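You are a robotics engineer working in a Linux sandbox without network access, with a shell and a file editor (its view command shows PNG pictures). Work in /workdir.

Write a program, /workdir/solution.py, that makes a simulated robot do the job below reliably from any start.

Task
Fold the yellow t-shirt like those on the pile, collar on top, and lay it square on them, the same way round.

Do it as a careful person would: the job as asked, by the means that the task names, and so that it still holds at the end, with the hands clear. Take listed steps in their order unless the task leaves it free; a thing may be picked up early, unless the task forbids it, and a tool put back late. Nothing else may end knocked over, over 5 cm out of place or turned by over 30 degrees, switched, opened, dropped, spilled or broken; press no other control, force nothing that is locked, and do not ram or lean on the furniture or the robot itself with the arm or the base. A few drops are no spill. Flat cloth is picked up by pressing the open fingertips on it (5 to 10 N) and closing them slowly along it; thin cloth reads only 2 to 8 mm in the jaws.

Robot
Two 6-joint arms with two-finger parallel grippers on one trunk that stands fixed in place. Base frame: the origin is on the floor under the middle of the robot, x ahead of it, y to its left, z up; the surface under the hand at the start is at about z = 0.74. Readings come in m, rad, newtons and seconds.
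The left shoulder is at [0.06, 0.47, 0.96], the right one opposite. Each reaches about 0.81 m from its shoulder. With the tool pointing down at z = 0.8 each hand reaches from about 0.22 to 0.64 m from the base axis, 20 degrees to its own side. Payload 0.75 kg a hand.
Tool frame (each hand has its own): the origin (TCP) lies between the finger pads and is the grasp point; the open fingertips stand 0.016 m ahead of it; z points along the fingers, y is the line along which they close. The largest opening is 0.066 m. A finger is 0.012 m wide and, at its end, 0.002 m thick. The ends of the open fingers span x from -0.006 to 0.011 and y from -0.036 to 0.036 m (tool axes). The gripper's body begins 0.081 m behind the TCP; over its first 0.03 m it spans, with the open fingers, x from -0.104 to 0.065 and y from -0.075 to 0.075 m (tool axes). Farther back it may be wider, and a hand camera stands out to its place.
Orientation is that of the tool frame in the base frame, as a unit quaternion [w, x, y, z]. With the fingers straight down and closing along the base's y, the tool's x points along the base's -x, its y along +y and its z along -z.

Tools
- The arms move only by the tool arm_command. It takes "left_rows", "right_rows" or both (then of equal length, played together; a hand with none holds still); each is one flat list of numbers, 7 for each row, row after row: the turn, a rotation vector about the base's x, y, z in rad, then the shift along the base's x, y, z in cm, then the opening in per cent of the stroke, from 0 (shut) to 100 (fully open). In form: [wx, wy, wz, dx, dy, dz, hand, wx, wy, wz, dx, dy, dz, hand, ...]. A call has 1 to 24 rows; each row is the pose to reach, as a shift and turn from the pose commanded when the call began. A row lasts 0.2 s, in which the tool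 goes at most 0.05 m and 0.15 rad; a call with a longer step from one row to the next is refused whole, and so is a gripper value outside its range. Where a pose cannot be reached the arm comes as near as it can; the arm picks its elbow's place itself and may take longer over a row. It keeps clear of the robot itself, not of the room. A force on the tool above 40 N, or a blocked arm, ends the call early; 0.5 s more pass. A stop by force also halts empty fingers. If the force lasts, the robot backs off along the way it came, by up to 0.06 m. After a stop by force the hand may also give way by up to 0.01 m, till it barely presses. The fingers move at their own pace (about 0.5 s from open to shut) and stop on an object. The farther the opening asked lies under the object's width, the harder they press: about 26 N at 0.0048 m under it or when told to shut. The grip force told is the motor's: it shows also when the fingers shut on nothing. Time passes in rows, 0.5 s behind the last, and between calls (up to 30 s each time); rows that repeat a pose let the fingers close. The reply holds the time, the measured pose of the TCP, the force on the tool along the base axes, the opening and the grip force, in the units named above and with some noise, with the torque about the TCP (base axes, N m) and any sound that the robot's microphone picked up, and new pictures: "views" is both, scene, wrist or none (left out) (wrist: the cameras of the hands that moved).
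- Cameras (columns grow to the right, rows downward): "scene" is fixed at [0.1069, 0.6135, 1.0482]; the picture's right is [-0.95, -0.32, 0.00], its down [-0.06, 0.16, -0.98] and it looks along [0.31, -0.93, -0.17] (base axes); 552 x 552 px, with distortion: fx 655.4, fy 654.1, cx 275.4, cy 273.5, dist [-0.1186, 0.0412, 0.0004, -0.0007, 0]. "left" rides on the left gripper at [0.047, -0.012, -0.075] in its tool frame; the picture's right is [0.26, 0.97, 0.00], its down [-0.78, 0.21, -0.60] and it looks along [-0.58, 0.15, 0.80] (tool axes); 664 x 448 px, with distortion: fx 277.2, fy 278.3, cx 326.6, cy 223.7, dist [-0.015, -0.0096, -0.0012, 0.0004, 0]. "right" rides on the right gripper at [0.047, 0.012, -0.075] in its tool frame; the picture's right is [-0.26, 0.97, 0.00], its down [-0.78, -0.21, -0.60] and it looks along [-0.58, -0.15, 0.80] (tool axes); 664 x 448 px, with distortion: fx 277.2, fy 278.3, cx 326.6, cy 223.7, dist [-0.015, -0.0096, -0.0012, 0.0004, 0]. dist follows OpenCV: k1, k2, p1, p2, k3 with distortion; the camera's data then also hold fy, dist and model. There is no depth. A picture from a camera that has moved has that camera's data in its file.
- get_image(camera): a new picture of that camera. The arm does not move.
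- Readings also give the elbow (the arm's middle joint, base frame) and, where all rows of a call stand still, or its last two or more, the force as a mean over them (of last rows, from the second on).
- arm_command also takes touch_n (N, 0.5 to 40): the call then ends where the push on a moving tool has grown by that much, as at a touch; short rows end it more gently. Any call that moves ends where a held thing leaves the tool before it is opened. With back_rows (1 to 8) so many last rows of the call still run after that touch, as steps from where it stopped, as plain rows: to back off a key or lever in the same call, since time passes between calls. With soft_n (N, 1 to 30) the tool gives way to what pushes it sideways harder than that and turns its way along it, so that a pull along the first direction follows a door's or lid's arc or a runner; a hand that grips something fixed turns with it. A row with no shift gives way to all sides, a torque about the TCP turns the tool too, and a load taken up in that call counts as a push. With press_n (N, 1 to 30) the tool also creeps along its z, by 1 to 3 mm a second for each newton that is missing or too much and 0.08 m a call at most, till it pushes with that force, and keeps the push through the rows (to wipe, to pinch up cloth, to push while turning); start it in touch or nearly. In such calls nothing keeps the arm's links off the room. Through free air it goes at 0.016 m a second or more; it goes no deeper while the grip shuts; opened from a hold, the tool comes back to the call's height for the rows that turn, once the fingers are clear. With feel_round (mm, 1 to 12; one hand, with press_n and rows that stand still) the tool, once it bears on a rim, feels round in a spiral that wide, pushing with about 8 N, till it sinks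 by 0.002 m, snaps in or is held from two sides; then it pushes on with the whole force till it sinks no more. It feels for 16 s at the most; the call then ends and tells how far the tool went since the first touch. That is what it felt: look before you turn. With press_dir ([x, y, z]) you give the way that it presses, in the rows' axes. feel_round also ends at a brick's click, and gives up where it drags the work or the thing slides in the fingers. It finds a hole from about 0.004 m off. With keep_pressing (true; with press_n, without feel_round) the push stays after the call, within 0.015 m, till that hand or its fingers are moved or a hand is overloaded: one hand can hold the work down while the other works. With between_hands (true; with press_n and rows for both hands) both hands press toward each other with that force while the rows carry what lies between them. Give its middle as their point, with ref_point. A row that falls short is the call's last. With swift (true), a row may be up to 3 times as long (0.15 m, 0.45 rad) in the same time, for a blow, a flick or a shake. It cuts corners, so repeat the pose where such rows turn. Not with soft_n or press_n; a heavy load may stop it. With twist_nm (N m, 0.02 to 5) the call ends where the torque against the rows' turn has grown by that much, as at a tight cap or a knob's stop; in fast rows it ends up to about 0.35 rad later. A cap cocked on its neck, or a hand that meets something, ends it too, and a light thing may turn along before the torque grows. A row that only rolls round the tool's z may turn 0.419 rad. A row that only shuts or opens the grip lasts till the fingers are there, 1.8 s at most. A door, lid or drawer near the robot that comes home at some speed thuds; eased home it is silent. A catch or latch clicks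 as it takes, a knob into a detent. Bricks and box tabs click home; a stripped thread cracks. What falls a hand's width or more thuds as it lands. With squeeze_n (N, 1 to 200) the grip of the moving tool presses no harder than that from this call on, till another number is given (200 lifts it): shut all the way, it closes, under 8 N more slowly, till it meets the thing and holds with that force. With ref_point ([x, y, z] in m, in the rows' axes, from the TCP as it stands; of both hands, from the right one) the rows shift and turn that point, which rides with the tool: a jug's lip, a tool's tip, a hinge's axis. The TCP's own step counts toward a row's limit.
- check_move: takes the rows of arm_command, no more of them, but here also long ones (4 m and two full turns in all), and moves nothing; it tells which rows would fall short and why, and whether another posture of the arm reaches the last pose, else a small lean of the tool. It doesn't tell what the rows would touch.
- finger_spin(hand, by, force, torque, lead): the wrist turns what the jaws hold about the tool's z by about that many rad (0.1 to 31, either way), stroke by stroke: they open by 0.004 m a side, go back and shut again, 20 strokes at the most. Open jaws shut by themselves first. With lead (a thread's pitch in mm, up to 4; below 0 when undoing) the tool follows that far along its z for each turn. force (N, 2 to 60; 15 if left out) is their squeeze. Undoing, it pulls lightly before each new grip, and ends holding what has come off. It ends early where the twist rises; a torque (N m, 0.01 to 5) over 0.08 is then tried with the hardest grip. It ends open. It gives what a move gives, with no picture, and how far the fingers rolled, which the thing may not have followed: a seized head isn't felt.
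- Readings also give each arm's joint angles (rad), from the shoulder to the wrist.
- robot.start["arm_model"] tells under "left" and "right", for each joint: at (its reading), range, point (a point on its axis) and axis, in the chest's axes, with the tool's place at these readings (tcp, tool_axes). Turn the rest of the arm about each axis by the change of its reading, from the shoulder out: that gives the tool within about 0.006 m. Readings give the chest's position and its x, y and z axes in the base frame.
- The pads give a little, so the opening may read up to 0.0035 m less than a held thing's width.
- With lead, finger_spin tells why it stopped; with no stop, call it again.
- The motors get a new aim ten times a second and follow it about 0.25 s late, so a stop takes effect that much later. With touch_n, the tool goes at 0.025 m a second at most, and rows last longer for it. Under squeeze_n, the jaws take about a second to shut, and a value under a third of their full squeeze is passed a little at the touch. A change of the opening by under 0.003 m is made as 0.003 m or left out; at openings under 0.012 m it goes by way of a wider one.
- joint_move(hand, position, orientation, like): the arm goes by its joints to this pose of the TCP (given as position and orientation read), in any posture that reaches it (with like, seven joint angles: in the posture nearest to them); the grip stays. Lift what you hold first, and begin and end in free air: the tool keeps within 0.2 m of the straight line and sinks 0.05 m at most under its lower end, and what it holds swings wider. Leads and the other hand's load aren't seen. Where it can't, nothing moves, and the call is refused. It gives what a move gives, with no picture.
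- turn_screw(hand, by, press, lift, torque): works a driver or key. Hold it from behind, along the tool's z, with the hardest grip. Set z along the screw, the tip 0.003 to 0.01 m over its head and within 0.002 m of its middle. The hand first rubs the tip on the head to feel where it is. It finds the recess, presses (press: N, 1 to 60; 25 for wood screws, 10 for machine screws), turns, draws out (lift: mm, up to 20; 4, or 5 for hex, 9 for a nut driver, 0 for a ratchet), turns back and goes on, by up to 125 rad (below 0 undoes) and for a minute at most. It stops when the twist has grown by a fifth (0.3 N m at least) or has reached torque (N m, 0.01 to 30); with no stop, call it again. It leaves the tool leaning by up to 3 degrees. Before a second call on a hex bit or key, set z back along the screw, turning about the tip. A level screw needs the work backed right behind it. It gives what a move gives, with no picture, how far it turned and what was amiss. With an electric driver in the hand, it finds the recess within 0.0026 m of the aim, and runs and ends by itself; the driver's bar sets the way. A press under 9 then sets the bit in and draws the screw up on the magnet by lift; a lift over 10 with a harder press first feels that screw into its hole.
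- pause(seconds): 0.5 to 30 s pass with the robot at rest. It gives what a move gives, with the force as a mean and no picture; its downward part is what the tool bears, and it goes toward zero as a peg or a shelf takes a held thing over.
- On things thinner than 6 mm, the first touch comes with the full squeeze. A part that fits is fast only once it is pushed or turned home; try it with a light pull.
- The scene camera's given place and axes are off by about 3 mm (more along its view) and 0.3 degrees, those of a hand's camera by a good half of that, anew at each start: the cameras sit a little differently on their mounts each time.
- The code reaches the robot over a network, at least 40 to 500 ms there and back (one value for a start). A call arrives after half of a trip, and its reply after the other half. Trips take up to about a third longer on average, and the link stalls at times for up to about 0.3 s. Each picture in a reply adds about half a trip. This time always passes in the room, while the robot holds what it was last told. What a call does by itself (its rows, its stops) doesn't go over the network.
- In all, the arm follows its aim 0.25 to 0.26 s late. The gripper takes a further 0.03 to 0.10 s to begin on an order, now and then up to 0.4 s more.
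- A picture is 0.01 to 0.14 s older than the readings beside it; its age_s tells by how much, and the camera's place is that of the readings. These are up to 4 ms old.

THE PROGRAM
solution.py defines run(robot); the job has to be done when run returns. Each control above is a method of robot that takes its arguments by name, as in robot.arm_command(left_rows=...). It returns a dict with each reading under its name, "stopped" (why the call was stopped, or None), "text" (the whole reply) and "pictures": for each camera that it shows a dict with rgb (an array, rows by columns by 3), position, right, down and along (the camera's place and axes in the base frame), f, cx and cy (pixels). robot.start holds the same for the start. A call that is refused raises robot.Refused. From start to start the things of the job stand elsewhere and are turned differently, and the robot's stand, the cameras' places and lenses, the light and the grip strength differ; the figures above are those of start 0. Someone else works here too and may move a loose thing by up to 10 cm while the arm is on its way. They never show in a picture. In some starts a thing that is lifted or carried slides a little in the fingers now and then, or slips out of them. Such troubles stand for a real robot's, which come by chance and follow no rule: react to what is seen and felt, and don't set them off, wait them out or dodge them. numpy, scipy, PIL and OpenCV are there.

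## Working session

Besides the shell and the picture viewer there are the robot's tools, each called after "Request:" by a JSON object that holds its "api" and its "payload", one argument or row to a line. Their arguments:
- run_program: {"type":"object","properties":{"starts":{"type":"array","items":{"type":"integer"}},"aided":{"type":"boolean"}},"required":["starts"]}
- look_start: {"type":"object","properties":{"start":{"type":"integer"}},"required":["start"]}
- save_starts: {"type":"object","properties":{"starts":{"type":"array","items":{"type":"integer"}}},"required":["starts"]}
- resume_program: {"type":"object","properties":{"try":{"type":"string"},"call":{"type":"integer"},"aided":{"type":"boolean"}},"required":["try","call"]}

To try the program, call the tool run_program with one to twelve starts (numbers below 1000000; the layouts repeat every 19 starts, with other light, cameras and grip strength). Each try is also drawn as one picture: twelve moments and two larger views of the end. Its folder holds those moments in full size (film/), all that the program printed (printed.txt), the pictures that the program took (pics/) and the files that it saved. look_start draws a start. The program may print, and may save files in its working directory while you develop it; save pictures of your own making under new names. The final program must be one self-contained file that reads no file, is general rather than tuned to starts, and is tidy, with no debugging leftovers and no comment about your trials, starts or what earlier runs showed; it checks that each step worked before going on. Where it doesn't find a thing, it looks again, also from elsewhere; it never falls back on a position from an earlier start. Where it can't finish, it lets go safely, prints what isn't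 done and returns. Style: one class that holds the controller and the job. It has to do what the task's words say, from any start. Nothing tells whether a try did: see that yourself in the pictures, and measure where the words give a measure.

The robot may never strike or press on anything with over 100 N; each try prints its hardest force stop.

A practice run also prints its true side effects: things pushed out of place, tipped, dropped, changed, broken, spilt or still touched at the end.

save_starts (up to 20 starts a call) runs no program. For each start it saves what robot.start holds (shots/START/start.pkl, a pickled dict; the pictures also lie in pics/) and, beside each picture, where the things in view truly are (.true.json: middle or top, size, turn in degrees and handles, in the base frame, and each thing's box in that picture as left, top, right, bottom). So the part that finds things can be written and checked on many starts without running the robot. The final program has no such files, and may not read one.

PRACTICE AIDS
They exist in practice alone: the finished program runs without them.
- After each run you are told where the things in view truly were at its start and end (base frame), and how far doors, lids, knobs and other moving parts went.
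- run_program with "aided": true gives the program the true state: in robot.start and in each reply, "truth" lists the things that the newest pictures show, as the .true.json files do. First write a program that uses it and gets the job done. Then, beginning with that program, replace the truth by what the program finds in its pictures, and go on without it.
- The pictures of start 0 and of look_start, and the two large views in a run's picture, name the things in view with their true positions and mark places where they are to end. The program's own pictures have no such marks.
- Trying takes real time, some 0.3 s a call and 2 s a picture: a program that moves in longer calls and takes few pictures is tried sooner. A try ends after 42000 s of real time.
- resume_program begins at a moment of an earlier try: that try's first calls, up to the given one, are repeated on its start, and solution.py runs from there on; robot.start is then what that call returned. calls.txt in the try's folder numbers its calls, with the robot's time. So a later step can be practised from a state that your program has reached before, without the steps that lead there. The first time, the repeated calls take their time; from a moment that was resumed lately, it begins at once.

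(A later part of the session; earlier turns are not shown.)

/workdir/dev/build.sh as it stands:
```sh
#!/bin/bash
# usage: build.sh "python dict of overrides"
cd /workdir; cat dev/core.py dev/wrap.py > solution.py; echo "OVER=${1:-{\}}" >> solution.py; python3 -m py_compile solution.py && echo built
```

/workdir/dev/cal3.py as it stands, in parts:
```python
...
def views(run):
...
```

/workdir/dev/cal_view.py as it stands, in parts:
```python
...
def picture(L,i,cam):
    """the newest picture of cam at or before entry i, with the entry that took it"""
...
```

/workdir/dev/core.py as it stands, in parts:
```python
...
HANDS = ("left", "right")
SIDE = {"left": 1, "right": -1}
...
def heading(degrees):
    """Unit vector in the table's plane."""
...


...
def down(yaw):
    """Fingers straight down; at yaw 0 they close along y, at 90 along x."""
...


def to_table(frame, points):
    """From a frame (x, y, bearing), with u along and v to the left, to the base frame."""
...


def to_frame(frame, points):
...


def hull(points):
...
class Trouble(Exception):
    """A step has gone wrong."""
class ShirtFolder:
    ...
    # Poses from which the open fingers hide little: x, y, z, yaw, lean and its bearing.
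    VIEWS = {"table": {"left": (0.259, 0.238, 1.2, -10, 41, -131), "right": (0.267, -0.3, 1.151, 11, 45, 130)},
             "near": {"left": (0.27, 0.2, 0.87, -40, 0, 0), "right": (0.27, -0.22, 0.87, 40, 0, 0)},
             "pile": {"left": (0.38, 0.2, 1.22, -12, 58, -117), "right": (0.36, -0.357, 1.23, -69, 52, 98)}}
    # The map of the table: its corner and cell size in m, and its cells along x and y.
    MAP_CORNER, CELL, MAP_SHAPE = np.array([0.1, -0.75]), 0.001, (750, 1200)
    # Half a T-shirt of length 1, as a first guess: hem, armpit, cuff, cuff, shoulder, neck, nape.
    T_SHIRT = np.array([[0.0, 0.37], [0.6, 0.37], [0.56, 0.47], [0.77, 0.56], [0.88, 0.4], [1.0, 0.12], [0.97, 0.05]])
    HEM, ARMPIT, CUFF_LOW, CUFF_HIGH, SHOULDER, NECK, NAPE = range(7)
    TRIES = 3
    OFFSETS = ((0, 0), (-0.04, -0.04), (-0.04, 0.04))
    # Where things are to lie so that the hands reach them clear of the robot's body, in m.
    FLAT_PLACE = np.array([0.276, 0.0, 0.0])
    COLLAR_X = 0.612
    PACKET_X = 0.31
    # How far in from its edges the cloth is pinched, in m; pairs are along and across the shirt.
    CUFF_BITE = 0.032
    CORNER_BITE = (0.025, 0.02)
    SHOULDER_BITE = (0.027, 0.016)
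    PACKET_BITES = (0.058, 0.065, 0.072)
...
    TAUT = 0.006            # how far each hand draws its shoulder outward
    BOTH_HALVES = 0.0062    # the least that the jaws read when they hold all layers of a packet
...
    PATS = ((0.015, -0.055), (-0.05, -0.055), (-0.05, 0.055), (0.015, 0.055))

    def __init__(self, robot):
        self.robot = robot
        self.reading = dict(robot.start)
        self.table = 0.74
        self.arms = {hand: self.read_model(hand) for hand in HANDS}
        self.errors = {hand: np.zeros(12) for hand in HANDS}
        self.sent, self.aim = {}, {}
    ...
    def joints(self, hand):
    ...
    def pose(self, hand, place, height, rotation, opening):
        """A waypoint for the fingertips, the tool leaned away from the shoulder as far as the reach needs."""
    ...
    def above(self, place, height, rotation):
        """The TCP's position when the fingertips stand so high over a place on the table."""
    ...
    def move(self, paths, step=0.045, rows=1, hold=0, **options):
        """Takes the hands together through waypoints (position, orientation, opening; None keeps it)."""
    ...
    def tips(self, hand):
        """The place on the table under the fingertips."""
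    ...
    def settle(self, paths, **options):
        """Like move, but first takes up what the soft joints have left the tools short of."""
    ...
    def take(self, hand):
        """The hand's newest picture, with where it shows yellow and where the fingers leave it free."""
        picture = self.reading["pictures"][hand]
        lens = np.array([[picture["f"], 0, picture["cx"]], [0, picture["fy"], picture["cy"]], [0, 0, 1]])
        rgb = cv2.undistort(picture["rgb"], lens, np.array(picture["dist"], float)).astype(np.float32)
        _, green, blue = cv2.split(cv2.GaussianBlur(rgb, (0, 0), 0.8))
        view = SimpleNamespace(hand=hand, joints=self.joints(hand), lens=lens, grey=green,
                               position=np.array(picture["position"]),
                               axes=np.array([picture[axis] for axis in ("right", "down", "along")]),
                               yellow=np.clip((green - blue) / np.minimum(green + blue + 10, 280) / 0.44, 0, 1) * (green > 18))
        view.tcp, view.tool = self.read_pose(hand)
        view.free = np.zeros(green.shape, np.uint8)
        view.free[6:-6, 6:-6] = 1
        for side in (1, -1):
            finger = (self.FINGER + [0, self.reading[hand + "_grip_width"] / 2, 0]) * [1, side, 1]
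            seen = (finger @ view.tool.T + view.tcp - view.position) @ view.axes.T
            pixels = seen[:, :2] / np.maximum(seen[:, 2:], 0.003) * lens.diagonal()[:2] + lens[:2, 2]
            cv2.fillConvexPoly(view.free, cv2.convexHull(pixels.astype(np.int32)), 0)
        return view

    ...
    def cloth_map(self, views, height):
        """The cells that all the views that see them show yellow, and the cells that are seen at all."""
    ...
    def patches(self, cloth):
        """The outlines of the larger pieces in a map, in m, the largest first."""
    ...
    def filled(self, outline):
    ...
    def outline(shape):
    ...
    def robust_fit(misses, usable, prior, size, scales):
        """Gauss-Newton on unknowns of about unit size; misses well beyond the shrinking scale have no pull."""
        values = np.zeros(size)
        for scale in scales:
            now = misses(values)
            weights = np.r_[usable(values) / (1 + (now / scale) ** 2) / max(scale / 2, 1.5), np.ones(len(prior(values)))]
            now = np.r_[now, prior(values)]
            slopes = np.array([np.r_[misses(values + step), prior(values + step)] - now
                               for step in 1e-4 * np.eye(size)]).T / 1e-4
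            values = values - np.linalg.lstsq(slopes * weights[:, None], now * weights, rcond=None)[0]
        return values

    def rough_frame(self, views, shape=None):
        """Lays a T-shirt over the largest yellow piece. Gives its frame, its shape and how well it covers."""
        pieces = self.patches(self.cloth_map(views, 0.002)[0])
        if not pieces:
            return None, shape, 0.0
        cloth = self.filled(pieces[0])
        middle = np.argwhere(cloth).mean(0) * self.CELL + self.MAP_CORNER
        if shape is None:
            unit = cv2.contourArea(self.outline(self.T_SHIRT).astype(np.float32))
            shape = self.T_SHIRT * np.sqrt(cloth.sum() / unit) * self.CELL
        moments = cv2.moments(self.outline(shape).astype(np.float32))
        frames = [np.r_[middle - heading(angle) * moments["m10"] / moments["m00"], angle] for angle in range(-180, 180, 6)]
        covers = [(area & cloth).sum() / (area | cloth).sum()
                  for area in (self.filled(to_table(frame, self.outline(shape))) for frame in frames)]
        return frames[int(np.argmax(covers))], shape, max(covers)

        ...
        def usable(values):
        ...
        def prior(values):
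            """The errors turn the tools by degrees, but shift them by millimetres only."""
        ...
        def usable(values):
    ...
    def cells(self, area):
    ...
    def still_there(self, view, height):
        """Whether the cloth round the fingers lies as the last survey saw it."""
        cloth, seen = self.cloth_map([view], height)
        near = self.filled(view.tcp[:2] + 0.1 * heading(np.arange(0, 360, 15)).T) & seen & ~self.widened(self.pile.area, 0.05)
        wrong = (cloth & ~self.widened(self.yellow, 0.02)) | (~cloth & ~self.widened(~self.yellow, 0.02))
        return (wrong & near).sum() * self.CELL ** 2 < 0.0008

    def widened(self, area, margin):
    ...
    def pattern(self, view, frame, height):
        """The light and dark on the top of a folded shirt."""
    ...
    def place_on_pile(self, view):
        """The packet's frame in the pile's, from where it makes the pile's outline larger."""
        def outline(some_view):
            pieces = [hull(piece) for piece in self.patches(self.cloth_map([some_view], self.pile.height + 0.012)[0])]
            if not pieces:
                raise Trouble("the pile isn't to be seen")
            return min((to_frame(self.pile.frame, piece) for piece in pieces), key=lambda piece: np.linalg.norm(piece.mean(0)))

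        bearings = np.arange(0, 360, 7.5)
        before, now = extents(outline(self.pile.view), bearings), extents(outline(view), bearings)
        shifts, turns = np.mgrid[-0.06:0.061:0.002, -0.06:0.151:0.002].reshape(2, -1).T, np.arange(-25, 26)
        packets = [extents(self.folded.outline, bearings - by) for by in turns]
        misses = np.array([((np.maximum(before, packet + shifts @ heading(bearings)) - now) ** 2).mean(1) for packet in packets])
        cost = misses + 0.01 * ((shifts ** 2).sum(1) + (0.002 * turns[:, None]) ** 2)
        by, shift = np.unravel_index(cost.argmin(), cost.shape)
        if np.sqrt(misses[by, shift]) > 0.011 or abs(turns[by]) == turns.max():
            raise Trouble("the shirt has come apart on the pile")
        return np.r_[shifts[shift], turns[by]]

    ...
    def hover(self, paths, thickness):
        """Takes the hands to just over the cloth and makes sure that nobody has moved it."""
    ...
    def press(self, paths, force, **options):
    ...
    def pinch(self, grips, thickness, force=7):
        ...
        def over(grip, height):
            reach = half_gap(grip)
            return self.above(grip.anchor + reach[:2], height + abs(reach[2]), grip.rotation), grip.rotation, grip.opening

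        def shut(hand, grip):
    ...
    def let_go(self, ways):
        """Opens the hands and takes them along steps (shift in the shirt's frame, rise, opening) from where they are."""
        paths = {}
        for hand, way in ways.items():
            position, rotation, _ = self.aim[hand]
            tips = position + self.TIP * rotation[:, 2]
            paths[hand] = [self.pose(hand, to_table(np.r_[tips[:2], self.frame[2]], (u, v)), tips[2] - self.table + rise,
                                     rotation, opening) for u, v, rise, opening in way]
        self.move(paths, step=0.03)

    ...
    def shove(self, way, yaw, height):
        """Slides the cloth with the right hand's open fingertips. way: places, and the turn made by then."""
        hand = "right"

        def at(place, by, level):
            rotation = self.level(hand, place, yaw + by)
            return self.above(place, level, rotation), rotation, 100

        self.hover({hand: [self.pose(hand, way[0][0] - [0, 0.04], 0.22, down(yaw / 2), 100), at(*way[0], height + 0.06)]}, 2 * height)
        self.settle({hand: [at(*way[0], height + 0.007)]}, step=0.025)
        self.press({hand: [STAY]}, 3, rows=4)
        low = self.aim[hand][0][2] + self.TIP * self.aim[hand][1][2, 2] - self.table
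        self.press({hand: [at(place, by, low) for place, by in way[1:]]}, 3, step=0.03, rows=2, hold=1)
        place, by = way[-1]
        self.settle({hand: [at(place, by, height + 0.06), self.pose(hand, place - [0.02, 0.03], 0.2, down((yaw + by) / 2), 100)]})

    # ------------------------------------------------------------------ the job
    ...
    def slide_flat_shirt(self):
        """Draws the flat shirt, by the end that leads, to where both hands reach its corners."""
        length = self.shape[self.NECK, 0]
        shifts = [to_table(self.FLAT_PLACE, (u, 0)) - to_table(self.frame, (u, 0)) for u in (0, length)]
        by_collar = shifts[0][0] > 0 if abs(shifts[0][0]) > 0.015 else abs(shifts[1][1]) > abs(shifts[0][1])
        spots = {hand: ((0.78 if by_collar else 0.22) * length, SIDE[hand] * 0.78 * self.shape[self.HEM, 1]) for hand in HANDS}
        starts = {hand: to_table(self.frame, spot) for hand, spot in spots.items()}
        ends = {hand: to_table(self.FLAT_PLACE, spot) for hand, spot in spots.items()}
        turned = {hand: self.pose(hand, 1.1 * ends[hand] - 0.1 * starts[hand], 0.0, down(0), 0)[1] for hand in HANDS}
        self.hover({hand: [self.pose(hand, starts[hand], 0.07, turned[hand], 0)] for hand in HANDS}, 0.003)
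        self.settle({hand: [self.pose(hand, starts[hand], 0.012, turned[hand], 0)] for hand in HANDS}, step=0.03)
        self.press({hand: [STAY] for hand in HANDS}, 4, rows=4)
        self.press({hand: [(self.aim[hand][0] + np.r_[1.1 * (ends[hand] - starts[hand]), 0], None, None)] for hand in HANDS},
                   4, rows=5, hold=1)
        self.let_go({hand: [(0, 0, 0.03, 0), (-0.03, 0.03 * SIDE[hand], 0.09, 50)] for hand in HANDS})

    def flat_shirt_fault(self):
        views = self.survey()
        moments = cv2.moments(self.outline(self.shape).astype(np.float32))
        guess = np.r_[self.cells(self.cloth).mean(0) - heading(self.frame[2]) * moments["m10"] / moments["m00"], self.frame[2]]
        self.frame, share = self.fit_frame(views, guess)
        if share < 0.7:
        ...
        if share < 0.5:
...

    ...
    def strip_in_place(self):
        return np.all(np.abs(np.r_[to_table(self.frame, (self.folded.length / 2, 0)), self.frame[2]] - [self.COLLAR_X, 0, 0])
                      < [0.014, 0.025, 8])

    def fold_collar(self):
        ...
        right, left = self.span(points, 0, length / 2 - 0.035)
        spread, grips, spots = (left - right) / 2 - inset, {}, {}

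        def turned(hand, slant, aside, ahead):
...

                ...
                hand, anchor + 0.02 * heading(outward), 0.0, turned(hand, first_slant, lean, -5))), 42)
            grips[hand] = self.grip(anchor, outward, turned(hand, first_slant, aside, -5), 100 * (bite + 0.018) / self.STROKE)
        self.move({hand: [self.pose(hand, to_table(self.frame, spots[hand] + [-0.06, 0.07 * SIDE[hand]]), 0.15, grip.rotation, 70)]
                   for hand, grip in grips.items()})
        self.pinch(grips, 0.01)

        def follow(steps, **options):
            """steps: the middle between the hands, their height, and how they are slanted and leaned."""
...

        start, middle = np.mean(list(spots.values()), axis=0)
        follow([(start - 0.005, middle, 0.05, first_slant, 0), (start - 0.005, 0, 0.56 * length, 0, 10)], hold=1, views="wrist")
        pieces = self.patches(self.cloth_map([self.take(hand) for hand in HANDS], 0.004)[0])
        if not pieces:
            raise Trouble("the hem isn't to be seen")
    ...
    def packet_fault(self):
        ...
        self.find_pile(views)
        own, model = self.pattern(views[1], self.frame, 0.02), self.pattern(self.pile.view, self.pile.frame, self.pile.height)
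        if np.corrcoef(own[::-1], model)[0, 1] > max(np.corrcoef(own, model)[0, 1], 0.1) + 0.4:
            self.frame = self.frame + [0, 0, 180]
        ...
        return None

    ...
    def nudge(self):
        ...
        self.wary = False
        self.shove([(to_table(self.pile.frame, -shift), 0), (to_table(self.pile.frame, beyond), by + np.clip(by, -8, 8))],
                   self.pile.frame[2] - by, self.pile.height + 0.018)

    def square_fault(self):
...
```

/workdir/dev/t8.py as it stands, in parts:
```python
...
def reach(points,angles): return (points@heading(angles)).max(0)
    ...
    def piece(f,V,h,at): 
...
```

```bash
cd /workdir && python3 - <<'E'
s=open('dev/core.py').read()
def rep(a,b):
    global s
    assert s.count(a)==1,(s.count(a),a); s=s.replace(a,b)
rep("    HEM, ARMPIT, CUFF_LOW, CUFF_HIGH, SHOULDER, NECK, NAPE = range(7)\n    TRIES = 3\n    OFFSETS = ((0, 0), (-0.04, -0.04), (-0.04, 0.04))\n",
    "    HEM, CUFF_LOW, CUFF_HIGH, NECK = 0, 2, 3, 5\n    TRIES = 3\n    # How a view is shifted when a look from its own place has failed, in m.\n    OFFSETS = ((0, 0), (-0.04, -0.04), (-0.04, 0.04))\n")
rep("    PATS = ((0.015","    # Where the shirt is patted down on the pile, from its middle, in m.\n    PATS = ((0.015")
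rep("""        view = SimpleNamespace(hand=hand, joints=self.joints(hand), lens=lens, grey=green,
                               position=np.array(picture["position"]),
                               axes=np.array([picture[axis] for axis in ("right", "down", "along")]),
                               yellow=np.clip((green - blue) / np.minimum(green + blue + 10, 280) / 0.44, 0, 1) * (green > 18))
""","""        yellow = np.clip((green - blue) / np.minimum(green + blue + 10, 280) / 0.44, 0, 1) * (green > 18)
        view = SimpleNamespace(hand=hand, joints=self.joints(hand), lens=lens, grey=green, yellow=yellow,
                               position=np.array(picture["position"]),
                               axes=np.array([picture[axis] for axis in ("right", "down", "along")]))
""")
rep("""            weights = np.r_[usable(values) / (1 + (now / scale) ** 2) / max(scale / 2, 1.5), np.ones(len(prior(values)))]
""","""            pull = usable(values) / (1 + (now / scale) ** 2) / max(scale / 2, 1.5)
            weights = np.r_[pull, np.ones(len(prior(values)))]
""")
rep("""        moments = cv2.moments(self.outline(shape).astype(np.float32))
        frames = [np.r_[middle - heading(angle) * moments["m10"] / moments["m00"], angle] for angle in range(-180, 180, 6)]
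""","""        frames = [self.centred(shape, middle, angle) for angle in range(-180, 180, 6)]
""")
rep("""    def rough_frame(self, views, shape=None):
""","""    def centred(self, shape, middle, angle):
        \"\"\"The frame of a flat shirt with this middle and bearing; its origin lies on the hem.\"\"\"
        moments = cv2.moments(self.outline(shape).astype(np.float32))
        return np.r_[middle - heading(angle) * moments["m10"] / moments["m00"], angle]

    def rough_frame(self, views, shape=None):
""")
rep("""        moments = cv2.moments(self.outline(self.shape).astype(np.float32))
        guess = np.r_[self.cells(self.cloth).mean(0) - heading(self.frame[2]) * moments["m10"] / moments["m00"], self.frame[2]]
""","""        guess = self.centred(self.shape, self.cells(self.cloth).mean(0), self.frame[2])
""")
rep("""        near = self.filled(view.tcp[:2] + 0.1 * heading(np.arange(0, 360, 15)).T) & seen & ~self.widened(self.pile.area, 0.05)
""","""        disc = self.filled(view.tcp[:2] + 0.1 * heading(np.arange(0, 360, 15)).T)
        near = disc & seen & ~self.widened(self.pile.area, 0.05)
""")
rep("""            pieces = [hull(piece) for piece in self.patches(self.cloth_map([some_view], self.pile.height + 0.012)[0])]
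            if not pieces:
                raise Trouble("the pile isn't to be seen")
            return min((to_frame(self.pile.frame, piece) for piece in pieces), key=lambda piece: np.linalg.norm(piece.mean(0)))
""","""            cloth = self.cloth_map([some_view], self.pile.height + 0.012)[0]
            pieces = [to_frame(self.pile.frame, hull(piece)) for piece in self.patches(cloth)]
            if not pieces:
                raise Trouble("the pile isn't to be seen")
            return min(pieces, key=lambda piece: np.linalg.norm(piece.mean(0)))
""")
rep("""        misses = np.array([((np.maximum(before, packet + shifts @ heading(bearings)) - now) ** 2).mean(1) for packet in packets])
""","""        misses = np.array([((np.maximum(before, packet + shifts @ heading(bearings)) - now) ** 2).mean(1)
                           for packet in packets])
""")
rep("""            return self.above(grip.anchor + reach[:2], height + abs(reach[2]), grip.rotation), grip.rotation, grip.opening
""","""            position = self.above(grip.anchor + reach[:2], height + abs(reach[2]), grip.rotation)
            return position, grip.rotation, grip.opening
""")
rep("""Opens the hands and takes them along steps (shift in the shirt's frame, rise, opening) from where they are.""",
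    """Takes the hands from where they are along steps: a shift in the shirt's frame, a rise, an opening.""")
rep("""            paths[hand] = [self.pose(hand, to_table(np.r_[tips[:2], self.frame[2]], (u, v)), tips[2] - self.table + rise,
                                     rotation, opening) for u, v, rise, opening in way]
""","""            frame, height = np.r_[tips[:2], self.frame[2]], tips[2] - self.table
            paths[hand] = [self.pose(hand, to_table(frame, (u, v)), height + rise, rotation, opening)
                           for u, v, rise, opening in way]
""")
rep("""        self.hover({hand: [self.pose(hand, way[0][0] - [0, 0.04], 0.22, down(yaw / 2), 100), at(*way[0], height + 0.06)]}, 2 * height)
""","""        approach = self.pose(hand, way[0][0] - [0, 0.04], 0.22, down(yaw / 2), 100)
        self.hover({hand: [approach, at(*way[0], height + 0.06)]}, 2 * height)
""")
rep("""        self.settle({hand: [at(place, by, height + 0.06), self.pose(hand, place - [0.02, 0.03], 0.2, down((yaw + by) / 2), 100)]})
""","""        away = self.pose(hand, place - [0.02, 0.03], 0.2, down((yaw + by) / 2), 100)
        self.settle({hand: [at(place, by, height + 0.06), away]})
""")
rep("""        spots = {hand: ((0.78 if by_collar else 0.22) * length, SIDE[hand] * 0.78 * self.shape[self.HEM, 1]) for hand in HANDS}
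""","""        along, across = (0.78 if by_collar else 0.22) * length, 0.78 * self.shape[self.HEM, 1]
        spots = {hand: (along, SIDE[hand] * across) for hand in HANDS}
""")
rep("""        self.press({hand: [(self.aim[hand][0] + np.r_[1.1 * (ends[hand] - starts[hand]), 0], None, None)] for hand in HANDS},
                   4, rows=5, hold=1)
""","""        self.press({hand: [(self.aim[hand][0] + np.r_[1.1 * (ends[hand] - starts[hand]), 0], None, None)]
                    for hand in HANDS}, 4, rows=5, hold=1)
""")
rep("""        return np.all(np.abs(np.r_[to_table(self.frame, (self.folded.length / 2, 0)), self.frame[2]] - [self.COLLAR_X, 0, 0])
                      < [0.014, 0.025, 8])
""","""        collar = np.r_[to_table(self.frame, (self.folded.length / 2, 0)), self.frame[2]]
        return np.all(np.abs(collar - [self.COLLAR_X, 0, 0]) < [0.014, 0.025, 8])
""")
rep("""            grips[hand] = self.grip(anchor, outward, turned(hand, first_slant, aside, -5), 100 * (bite + 0.018) / self.STROKE)
        self.move({hand: [self.pose(hand, to_table(self.frame, spots[hand] + [-0.06, 0.07 * SIDE[hand]]), 0.15, grip.rotation, 70)]
                   for hand, grip in grips.items()})
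""","""            grips[hand] = self.grip(anchor, outward, turned(hand, first_slant, aside, -5), opening)
        self.move({hand: [self.pose(hand, to_table(self.frame, spots[hand] + [-0.06, 0.07 * SIDE[hand]]), 0.15,
                                    grip.rotation, 70)] for hand, grip in grips.items()})
""")
rep("""        spread, grips, spots = (left - right) / 2 - inset, {}, {}
""","""        spread, opening = (left - right) / 2 - inset, 100 * (bite + 0.018) / self.STROKE
        grips, spots = {}, {}
""")
rep("""        follow([(start - 0.005, middle, 0.05, first_slant, 0), (start - 0.005, 0, 0.56 * length, 0, 10)], hold=1, views="wrist")
""","""        follow([(start - 0.005, middle, 0.05, first_slant, 0), (start - 0.005, 0, 0.56 * length, 0, 10)],
               hold=1, views="wrist")
""")
rep("""        own, model = self.pattern(views[1], self.frame, 0.02), self.pattern(self.pile.view, self.pile.frame, self.pile.height)
""","""        own = self.pattern(views[1], self.frame, 0.02)
        model = self.pattern(self.pile.view, self.pile.frame, self.pile.height)
""")
rep("""        self.shove([(to_table(self.pile.frame, -shift), 0), (to_table(self.pile.frame, beyond), by + np.clip(by, -8, 8))],
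                   self.pile.frame[2] - by, self.pile.height + 0.018)
""","""        start, end = to_table(self.pile.frame, [-shift, beyond])
        self.shove([(start, 0), (end, by + np.clip(by, -8, 8))], self.pile.frame[2] - by, self.pile.height + 0.018)
""")
open('dev/core.py','w').write(s)
E
awk 'length>120 {print FNR": "$0}' dev/core.py; cp dev/core.py dev/core_025.py; dev/build.sh "{}"; export OMP_NUM_THREADS=1; cat dev/mock.sh; dev/mock.sh 1 8 2>&1 | grep -v '^pat' | tail -32; python3 dev/margin.py 8 5 | tail -20; sed -n 78,135p dev/core.py
```

```text
built
#!/bin/bash
cd /workdir; export OMP_NUM_THREADS=1; n=$(( ($#+1)/2 )); F=${F:-"^pinch\|^lay\|^side\|^slid\|^end\|^packet\|^cal\|^hung\|^laid\|^back\|^spun\|^sq"}
python3 dev/mock2.py "${@:1:$n}" 2>&1 | grep -v "$F" > /tmp/a.txt & python3 dev/mock2.py "${@:$((n+1))}" 2>&1 | grep -v "$F" > /tmp/b.txt; wait; cat /tmp/a.txt /tmp/b.txt | cut -c1-170 | head -${MAXL:-40}
The shirt lies folded on the pile.
start 1 time 156.5 cpu 12
The shirt lies folded on the pile.
start 8 time 154.6 cpu 12
The shirt lies folded on the pile.
The shirt lies folded on the pile.
('cal', 'left') [2.39 0.11 0.77 2.29 0.21 2.32]
('cal', 'right') [2.47 0.1  0.75 2.3  0.21 2.43]
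('slid', 'left') [1.78 0.1  0.73 2.85 0.78 2.62]
('slid', 'right') [2.58 0.13 0.74 2.99 0.78 2.  ]
('slid+', 'right') [2.26 0.13 0.76 2.31 0.22 2.79]
('side1', 'left') [2.54 0.13 0.75 2.97 0.82 1.96]
('side1', 'right') [1.78 0.12 0.75 2.91 0.73 2.67]
('side1+', 'left') [2.23 0.12 0.78 2.3  0.23 2.52]

class ShirtFolder:
    # The robot, in m.
    WRIST = 0.2             # from the wrist to the TCP
    FOREARM = 0.299
    REACH = 0.58            # from the shoulder to the wrist, with the elbow still bent
    TIP = 0.016             # from the TCP to the fingertips
    STROKE = 0.066
    FINGER = np.array([[x, y, z] for z, xs, ys in ((0.018, (-0.006, 0.013), (-0.003, 0.004)),
                                                   (-0.04, (-0.016, 0.024), (-0.002, 0.032)),
                                                   (-0.07, (-0.020, 0.028), (-0.002, 0.038)))
                       for x in xs for y in ys])
    # Poses from which the open fingers hide little: x, y, z, yaw, lean and its bearing.
    VIEWS = {"table": {"left": (0.259, 0.238, 1.2, -10, 41, -131), "right": (0.267, -0.3, 1.151, 11, 45, 130)},
             "near": {"left": (0.27, 0.2, 0.87, -40, 0, 0), "right": (0.27, -0.22, 0.87, 40, 0, 0)},
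             "pile": {"left": (0.38, 0.2, 1.22, -12, 58, -117), "right": (0.36, -0.357, 1.23, -69, 52, 98)}}
    # The map of the table: its corner and cell size in m, and its cells along x and y.
    MAP_CORNER, CELL, MAP_SHAPE = np.array([0.1, -0.75]), 0.001, (750, 1200)
    # Half a T-shirt of length 1, as a first guess: hem, armpit, cuff, cuff, shoulder, neck, nape.
    T_SHIRT = np.array([[0.0, 0.37], [0.6, 0.37], [0.56, 0.47], [0.77, 0.56], [0.88, 0.4], [1.0, 0.12], [0.97, 0.05]])
    HEM, CUFF_LOW, CUFF_HIGH, NECK = 0, 2, 3, 5
    TRIES = 3
    # How a view is shifted when a look from its own place has failed, in m.
    OFFSETS = ((0, 0), (-0.04, -0.04), (-0.04, 0.04))
    # Where things are to lie so that the hands reach them clear of the robot's body, in m.
    FLAT_PLACE = np.array([0.276, 0.0, 0.0])
    COLLAR_X = 0.612
    PACKET_X = 0.31
    # How far in from its edges the cloth is pinched, in m; pairs are along and across the shirt.
    CUFF_BITE = 0.032
    CORNER_BITE = (0.025, 0.02)
    SHOULDER_BITE = (0.027, 0.016)
    PACKET_BITES = (0.058, 0.065, 0.072)
    WIDE = (0.007, 0.008)   # how much too wide the side folds are aimed, at the hem and at the sleeve
    TAUT = 0.006            # how far each hand draws its shoulder outward
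    BOTH_HALVES = 0.0062    # the least that the jaws read when they hold all layers of a packet
    CREEP = 0.008           # how far a packet's upper half creeps over the lower one when it is drawn along
    # Where the shirt is patted down on the pile, from its middle, in m.
    PATS = ((0.015, -0.055), (-0.05, -0.055), (-0.05, 0.055), (0.015, 0.055))

    def __init__(self, robot):
        self.robot = robot
        self.reading = dict(robot.start)
        self.table = 0.74
        self.arms = {hand: self.read_model(hand) for hand in HANDS}
        self.errors = {hand: np.zeros(12) for hand in HANDS}
        self.sent, self.aim = {}, {}
        for hand in HANDS:
            self.resync(hand)
            self.aim[hand] = (*self.sent[hand], 100.0)
        self.shape = self.frame = self.cloth = self.yellow = None
        self.pile = self.folded = self.fit = None
        self.bites = list(self.PACKET_BITES)
        self.wary = True

    # ------------------------------------------------------------------ kinematics

    def read_model(self, hand):
```

```bash
cd /workdir && python3 - <<'E'
s=open('dev/core.py').read()
a="    FINGER = np.array("
assert s.count(a)==1
s=s.replace(a,"    # The corners of a finger in the tool's axes, with y counted from its pad.\n"+a)
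open('dev/core.py','w').write(s)
E
cp dev/core.py dev/core_025.py; cp dev/core.py solution.py; python3 -m py_compile solution.py && grep -n "open(\|truth\|pickle\|print(" solution.py; wc -l solution.py; ls runs | sed 's/.*start//' | sort -nu | tr '\n' ' '
```

```text
702:                print(f"Looking again: {mishap}.")
1034:                print(f"Not done, because {trouble}: {', '.join(name for name, _ in steps[number:])}.")
1038:        print("The shirt lies folded on the pile.")
1042 solution.py
0 1 2 3 4 5 6 7 8 9 10 12 13 14 15 16 17 19 20 23 24 25 26 27 28 31 33 34 35 38 40 41 43 45 46 47 48 49 51 55 56 57 58 59 60 61 63 65 66 67 69 71 73 76 77 79 80 81 83 84 87 89 91 93 94 95 97 100 101 102 103 104 105 106 107 109 111 
```

Request:
{"api": "run_program", "payload": {
  "starts": [190,191,192,193,194,195,196,197,198,199,200,201]
}}

```text
start 190: the program ran to its end; ended at 185 s after 78 calls; force stops 0; side effects: none; picture: runs/025_start190/film.png
truly, at the start (base frame, m): yellow t-shirt middle [0.428, -0.022, 0.742], its own corners (two of the hem, then the upper outer ends) [[0.197, -0.189, 0.742], [0.197, 0.144, 0.742], [0.543, 0.23, 0.743], [0.543, -0.274, 0.743]], the middle of its top edge [0.631, -0.022, 0.742], 100% lying open; folded yellow t-shirt middle [0.365, -0.436, 0.771], turned -89.0 degrees; folded yellow t-shirt middle [0.376, -0.443, 0.75], turned -91.0 degrees
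truly, at the end (base frame, m): yellow t-shirt middle [0.362, -0.437, 0.794], its own corners (two of the hem, then the upper outer ends) [[0.449, -0.402, 0.798], [0.442, -0.473, 0.799], [0.375, -0.43, 0.786], [0.367, -0.445, 0.797]], the middle of its top edge [0.47, -0.436, 0.783], 28% lying open
The shirt lies folded on the pile.

start 191: the program ran to its end; ended at 181 s after 77 calls; force stops 0; side effects: none; picture: runs/025_start191/film.png
truly, at the start (base frame, m): yellow t-shirt middle [0.428, -0.022, 0.742], its own corners (two of the hem, then the upper outer ends) [[0.197, -0.189, 0.742], [0.197, 0.144, 0.742], [0.543, 0.23, 0.743], [0.543, -0.274, 0.743]], the middle of its top edge [0.631, -0.022, 0.742], 100% lying open; folded yellow t-shirt middle [0.428, -0.442, 0.771], turned -65.0 degrees; folded yellow t-shirt middle [0.44, -0.446, 0.75], turned -68.0 degrees
truly, at the end (base frame, m): yellow t-shirt middle [0.422, -0.444, 0.793], its own corners (two of the hem, then the upper outer ends) [[0.498, -0.366, 0.799], [0.524, -0.452, 0.797], [0.459, -0.519, 0.793], [0.418, -0.422, 0.786]], the middle of its top edge [0.516, -0.399, 0.794], 29% lying open
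The shirt lies folded on the pile.

start 192: the program ran to its end; ended at 166 s after 77 calls; force stops 0; side effects: none; picture: runs/025_start192/film.png
truly, at the start (base frame, m): yellow t-shirt middle [0.428, -0.022, 0.742], its own corners (two of the hem, then the upper outer ends) [[0.197, -0.189, 0.742], [0.197, 0.144, 0.742], [0.543, 0.23, 0.743], [0.543, -0.274, 0.743]], the middle of its top edge [0.631, -0.022, 0.742], 100% lying open; folded yellow t-shirt middle [0.326, -0.366, 0.771], turned -85.0 degrees; folded yellow t-shirt middle [0.34, -0.37, 0.75], turned -88.0 degrees
truly, at the end (base frame, m): yellow t-shirt middle [0.329, -0.363, 0.794], its own corners (two of the hem, then the upper outer ends) [[0.416, -0.319, 0.791], [0.407, -0.407, 0.797], [0.318, -0.471, 0.785], [0.321, -0.273, 0.789]], the middle of its top edge [0.439, -0.362, 0.782], 29% lying open
The shirt lies folded on the pile.

start 193: the program ran to its end; ended at 182 s after 78 calls; force stops 0; side effects: none; picture: runs/025_start193/film.png
truly, at the start (base frame, m): yellow t-shirt middle [0.428, -0.022, 0.742], its own corners (two of the hem, then the upper outer ends) [[0.197, -0.189, 0.742], [0.197, 0.144, 0.742], [0.543, 0.23, 0.743], [0.543, -0.274, 0.743]], the middle of its top edge [0.631, -0.022, 0.742], 100% lying open; folded yellow t-shirt middle [0.39, -0.423, 0.771], turned -99.0 degrees; folded yellow t-shirt middle [0.398, -0.438, 0.75], turned -101.0 degrees
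truly, at the end (base frame, m): yellow t-shirt middle [0.38, -0.421, 0.794], its own corners (two of the hem, then the upper outer ends) [[0.474, -0.385, 0.789], [0.449, -0.495, 0.798], [0.349, -0.51, 0.785], [0.37, -0.362, 0.791]], the middle of its top edge [0.49, -0.438, 0.783], 28% lying open
The shirt lies folded on the pile.

start 194: the program ran to its end; ended at 218 s after 91 calls; force stops 0; side effects: none; picture: runs/025_start194/film.png
truly, at the start (base frame, m): yellow t-shirt middle [0.428, -0.022, 0.742], its own corners (two of the hem, then the upper outer ends) [[0.197, -0.189, 0.742], [0.197, 0.144, 0.742], [0.543, 0.23, 0.743], [0.543, -0.274, 0.743]], the middle of its top edge [0.631, -0.022, 0.742], 100% lying open; folded yellow t-shirt middle [0.354, -0.459, 0.771], turned -87.0 degrees; folded yellow t-shirt middle [0.366, -0.465, 0.75], turned -90.0 degrees
truly, at the end (base frame, m): yellow t-shirt middle [0.352, -0.46, 0.794], its own corners (two of the hem, then the upper outer ends) [[0.449, -0.435, 0.788], [0.435, -0.521, 0.799], [0.338, -0.466, 0.786], [0.336, -0.425, 0.79]], the middle of its top edge [0.463, -0.479, 0.789], 28% lying open
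Looking again: the fingers have only the packet's upper half.
The shirt lies folded on the pile.

start 195: the program ran to its end; ended at 166 s after 78 calls; force stops 0; side effects: none; picture: runs/025_start195/film.png
truly, at the start (base frame, m): yellow t-shirt middle [0.428, -0.022, 0.742], its own corners (two of the hem, then the upper outer ends) [[0.197, -0.189, 0.742], [0.197, 0.144, 0.742], [0.543, 0.23, 0.743], [0.543, -0.274, 0.743]], the middle of its top edge [0.631, -0.022, 0.742], 100% lying open; folded yellow t-shirt middle [0.359, -0.391, 0.771], turned -101.0 degrees; folded yellow t-shirt middle [0.367, -0.404, 0.75], turned -104.0 degrees
truly, at the end (base frame, m): yellow t-shirt middle [0.352, -0.396, 0.794], its own corners (two of the hem, then the upper outer ends) [[0.448, -0.353, 0.795], [0.424, -0.459, 0.798], [0.32, -0.494, 0.77], [0.35, -0.335, 0.793]], the middle of its top edge [0.461, -0.42, 0.783], 28% lying open
The shirt lies folded on the pile.

start 196: the program ran to its end; ended at 171 s after 77 calls; force stops 0; side effects: none; picture: runs/025_start196/film.png
truly, at the start (base frame, m): yellow t-shirt middle [0.428, -0.022, 0.742], its own corners (two of the hem, then the upper outer ends) [[0.197, -0.189, 0.742], [0.197, 0.144, 0.742], [0.543, 0.23, 0.743], [0.543, -0.274, 0.743]], the middle of its top edge [0.631, -0.022, 0.742], 100% lying open; folded yellow t-shirt middle [0.411, -0.396, 0.771], turned -87.0 degrees; folded yellow t-shirt middle [0.423, -0.402, 0.75], turned -90.0 degrees
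truly, at the end (base frame, m): yellow t-shirt middle [0.406, -0.369, 0.789], its own corners (two of the hem, then the upper outer ends) [[0.498, -0.315, 0.791], [0.495, -0.408, 0.794], [0.398, -0.481, 0.782], [0.391, -0.324, 0.787]], the middle of its top edge [0.515, -0.385, 0.792], 28% lying open
The shirt lies folded on the pile.

start 197: the program ran to its end; ended at 200 s after 77 calls; force stops 0; side effects: none; picture: runs/025_start197/film.png
truly, at the start (base frame, m): yellow t-shirt middle [0.428, -0.022, 0.742], its own corners (two of the hem, then the upper outer ends) [[0.197, -0.189, 0.742], [0.197, 0.144, 0.742], [0.543, 0.23, 0.743], [0.543, -0.274, 0.743]], the middle of its top edge [0.631, -0.022, 0.742], 100% lying open; folded yellow t-shirt middle [0.338, -0.36, 0.771], turned -90.0 degrees; folded yellow t-shirt middle [0.349, -0.369, 0.75], turned -93.0 degrees
truly, at the end (base frame, m): yellow t-shirt middle [0.335, -0.365, 0.794], its own corners (two of the hem, then the upper outer ends) [[0.438, -0.321, 0.79], [0.415, -0.384, 0.801], [0.346, -0.353, 0.794], [0.321, -0.369, 0.788]], the middle of its top edge [0.441, -0.358, 0.789], 28% lying open
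The shirt lies folded on the pile.

start 198: the program ran to its end; ended at 169 s after 78 calls; force stops 0; side effects: none; picture: runs/025_start198/film.png
truly, at the start (base frame, m): yellow t-shirt middle [0.428, -0.022, 0.742], its own corners (two of the hem, then the upper outer ends) [[0.197, -0.189, 0.742], [0.197, 0.144, 0.742], [0.543, 0.23, 0.743], [0.543, -0.274, 0.743]], the middle of its top edge [0.631, -0.022, 0.742], 100% lying open; folded yellow t-shirt middle [0.345, -0.434, 0.771], turned -113.0 degrees; folded yellow t-shirt middle [0.35, -0.44, 0.75], turned -116.0 degrees
truly, at the end (base frame, m): yellow t-shirt middle [0.346, -0.432, 0.793], its own corners (two of the hem, then the upper outer ends) [[0.448, -0.441, 0.791], [0.397, -0.49, 0.798], [0.302, -0.514, 0.795], [0.347, -0.47, 0.804]], the middle of its top edge [0.445, -0.482, 0.783], 27% lying open
The shirt lies folded on the pile.

start 199: the program ran to its end; ended at 166 s after 77 calls; force stops 0; side effects: none; picture: runs/025_start199/film.png
truly, at the start (base frame, m): yellow t-shirt middle [0.428, -0.022, 0.742], its own corners (two of the hem, then the upper outer ends) [[0.197, -0.189, 0.742], [0.197, 0.144, 0.742], [0.543, 0.23, 0.743], [0.543, -0.274, 0.743]], the middle of its top edge [0.631, -0.022, 0.742], 100% lying open; folded yellow t-shirt middle [0.42, -0.429, 0.771], turned -78.0 degrees; folded yellow t-shirt middle [0.433, -0.428, 0.75], turned -81.0 degrees
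truly, at the end (base frame, m): yellow t-shirt middle [0.418, -0.436, 0.794], its own corners (two of the hem, then the upper outer ends) [[0.519, -0.385, 0.792], [0.513, -0.434, 0.801], [0.403, -0.488, 0.791], [0.411, -0.38, 0.79]], the middle of its top edge [0.518, -0.418, 0.795], 27% lying open
The shirt lies folded on the pile.

start 200: the program ran to its end; ended at 167 s after 77 calls; force stops 0; side effects: none; picture: runs/025_start200/film.png
truly, at the start (base frame, m): yellow t-shirt middle [0.428, -0.022, 0.742], its own corners (two of the hem, then the upper outer ends) [[0.197, -0.189, 0.742], [0.197, 0.144, 0.742], [0.543, 0.23, 0.743], [0.543, -0.274, 0.743]], the middle of its top edge [0.631, -0.022, 0.742], 100% lying open; folded yellow t-shirt middle [0.378, -0.439, 0.771], turned -67.0 degrees; folded yellow t-shirt middle [0.391, -0.442, 0.75], turned -70.0 degrees
truly, at the end (base frame, m): yellow t-shirt middle [0.374, -0.44, 0.794], its own corners (two of the hem, then the upper outer ends) [[0.443, -0.377, 0.788], [0.47, -0.465, 0.799], [0.398, -0.517, 0.795], [0.386, -0.417, 0.794]], the middle of its top edge [0.477, -0.399, 0.783], 29% lying open
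The shirt lies folded on the pile.

start 201: the program ran to its end; ended at 173 s after 78 calls; force stops 0; side effects: none; picture: runs/025_start201/film.png
truly, at the start (base frame, m): yellow t-shirt middle [0.428, -0.022, 0.742], its own corners (two of the hem, then the upper outer ends) [[0.197, -0.189, 0.742], [0.197, 0.144, 0.742], [0.543, 0.23, 0.743], [0.543, -0.274, 0.743]], the middle of its top edge [0.631, -0.022, 0.742], 100% lying open; folded yellow t-shirt middle [0.36, -0.429, 0.771], turned -96.0 degrees; folded yellow t-shirt middle [0.37, -0.443, 0.75], turned -98.0 degrees
truly, at the end (base frame, m): yellow t-shirt middle [0.35, -0.436, 0.794], its own corners (two of the hem, then the upper outer ends) [[0.436, -0.406, 0.793], [0.443, -0.49, 0.79], [0.319, -0.467, 0.787], [0.331, -0.358, 0.791]], the middle of its top edge [0.461, -0.447, 0.787], 28% lying open
The shirt lies folded on the pile.
```

```bash
cd /workdir && export OMP_NUM_THREADS=1 && grep -n "PILES" dev/base.py dev/wrap.py | cut -c1-900 | head -3; ls runs/025_start196/pics | tr '\n' ' '; grep -n "def proj" -A12 dev/lib.py
```

```text
dev/base.py:84:PILES={0: (0.365, -0.436, 1.0), 1: (0.428, -0.442, 25.0), 2: (0.326, -0.366, 5.0), 3: (0.39, -0.423, -9.0), 4: (0.354, -0.459, 3.0), 5: (0.359, -0.391, -11.0), 6: (0.411, -0.396, 3.0), 7: (0.338, -0.36, 0.0), 8: (0.345, -0.434, -23.0), 9: (0.42, -0.429, 12.0), 10: (0.378, -0.439, 23.0), 11: (0.36, -0.429, -6.0), 12: (0.408, -0.432, -3.0), 13: (0.34, -0.441, 24.0), 14: (0.382, -0.425, 17.0), 15: (0.374, -0.437, -2.0), 16: (0.402, -0.404, -3.0), 17: (0.417, -0.408, -6.0), 18: (0.396, -0.398, -1.0)}
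dev/wrap.py:5:PILES={0: (0.365, -0.436, 1.0), 1: (0.428, -0.442, 25.0), 2: (0.326, -0.366, 5.0), 3: (0.39, -0.423, -9.0), 4: (0.354, -0.459, 3.0), 5: (0.359, -0.391, -11.0), 6: (0.411, -0.396, 3.0), 7: (0.338, -0.36, 0.0), 8: (0.345, -0.434, -23.0), 9: (0.42, -0.429, 12.0), 10: (0.378, -0.439, 23.0), 11: (0.36, -0.429, -6.0), 12: (0.408, -0.432, -3.0), 13: (0.34, -0.441, 24.0), 14: (0.382, -0.425, 17.0), 15: (0.374, -0.437, -2.0), 16: (0.402, -0.404, -3.0), 17: (0.417, -0.408, -6.0), 18: (0.396, -0.398, -1.0)}
dev/wrap.py:40:        super().find_shirt_and_pile(); p=s.pile; s.key=min(PILES,key=lambda k:np.linalg.norm((np.array(PILES[k])-p.frame-[0,.003,0])*[1,1,.003])); s.vary()
000_left.json 000_left.png 000_right.json 000_right.png 000_scene.json 000_scene.png 001_left.json 001_left.png 001_right.json 001_right.png 002_left.json 002_left.png 002_right.json 002_right.png 004_left.json 004_left.png 004_right.json 004_right.png 005_left.json 005_left.png 005_right.json 005_right.png 012_left.json 012_left.png 012_right.json 012_right.png 015_left.json 015_left.png 015_right.json 015_right.png 024_left.json 024_left.png 024_right.json 024_right.png 027_left.json 027_left.png 027_right.json 027_right.png 036_left.json 036_left.png 036_right.json 036_right.png 037_right.json 037_right.png 044_left.json 044_left.png 044_right.json 044_right.png 047_left.json 047_left.png 047_right.json 047_right.png 052_left.json 052_left.png 052_right.json 052_right.png 057_left.json 057_left.png 057_right.json 057_right.png 059_right.json 059_right.png 067_left.json 067_left.png 067_right.json 067_right.png 070_right.json 070_right.png 080_left.json 080_left.png 080_right.json 080_right.png 100_left.json 100_left.png 100_right.json 100_right.png 2:def proj(cam,P):
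3-    P=np.asarray(P,float); d=P-np.asarray(cam['position'])
4-    X=d@np.asarray(cam['right']);Y=d@np.asarray(cam['down']);Z=d@np.asarray(cam['along'])
5-    Zs=np.where(Z>1e-3,Z,np.nan)
6-    x=X/Zs;y=Y/Zs;r2=x*x+y*y
7-    k1,k2,p1,p2,k3=cam['dist']
8-    f=1+k1*r2+k2*r2*r2+k3*r2**3
9-    xd=x*f+2*p1*x*y+p2*(r2+2*x*x); yd=y*f+p1*(r2+2*y*y)+2*p2*x*y
10-    bad=~(r2<2.6)
11-    u=np.where(bad,-1e4,cam['f']*xd+cam['cx']);v=np.where(bad,-1e4,cam['fy']*yd+cam['cy'])
12-    return np.stack([u,v],-1)
13-def ortho(cam,z=0.742,res=0.002,xr=(0.1,0.85),yr=(-0.7,0.5),rgb=None):
14-    xs=np.arange(xr[1],xr[0],-res);ys=np.arange(yr[1],yr[0],-res)
```

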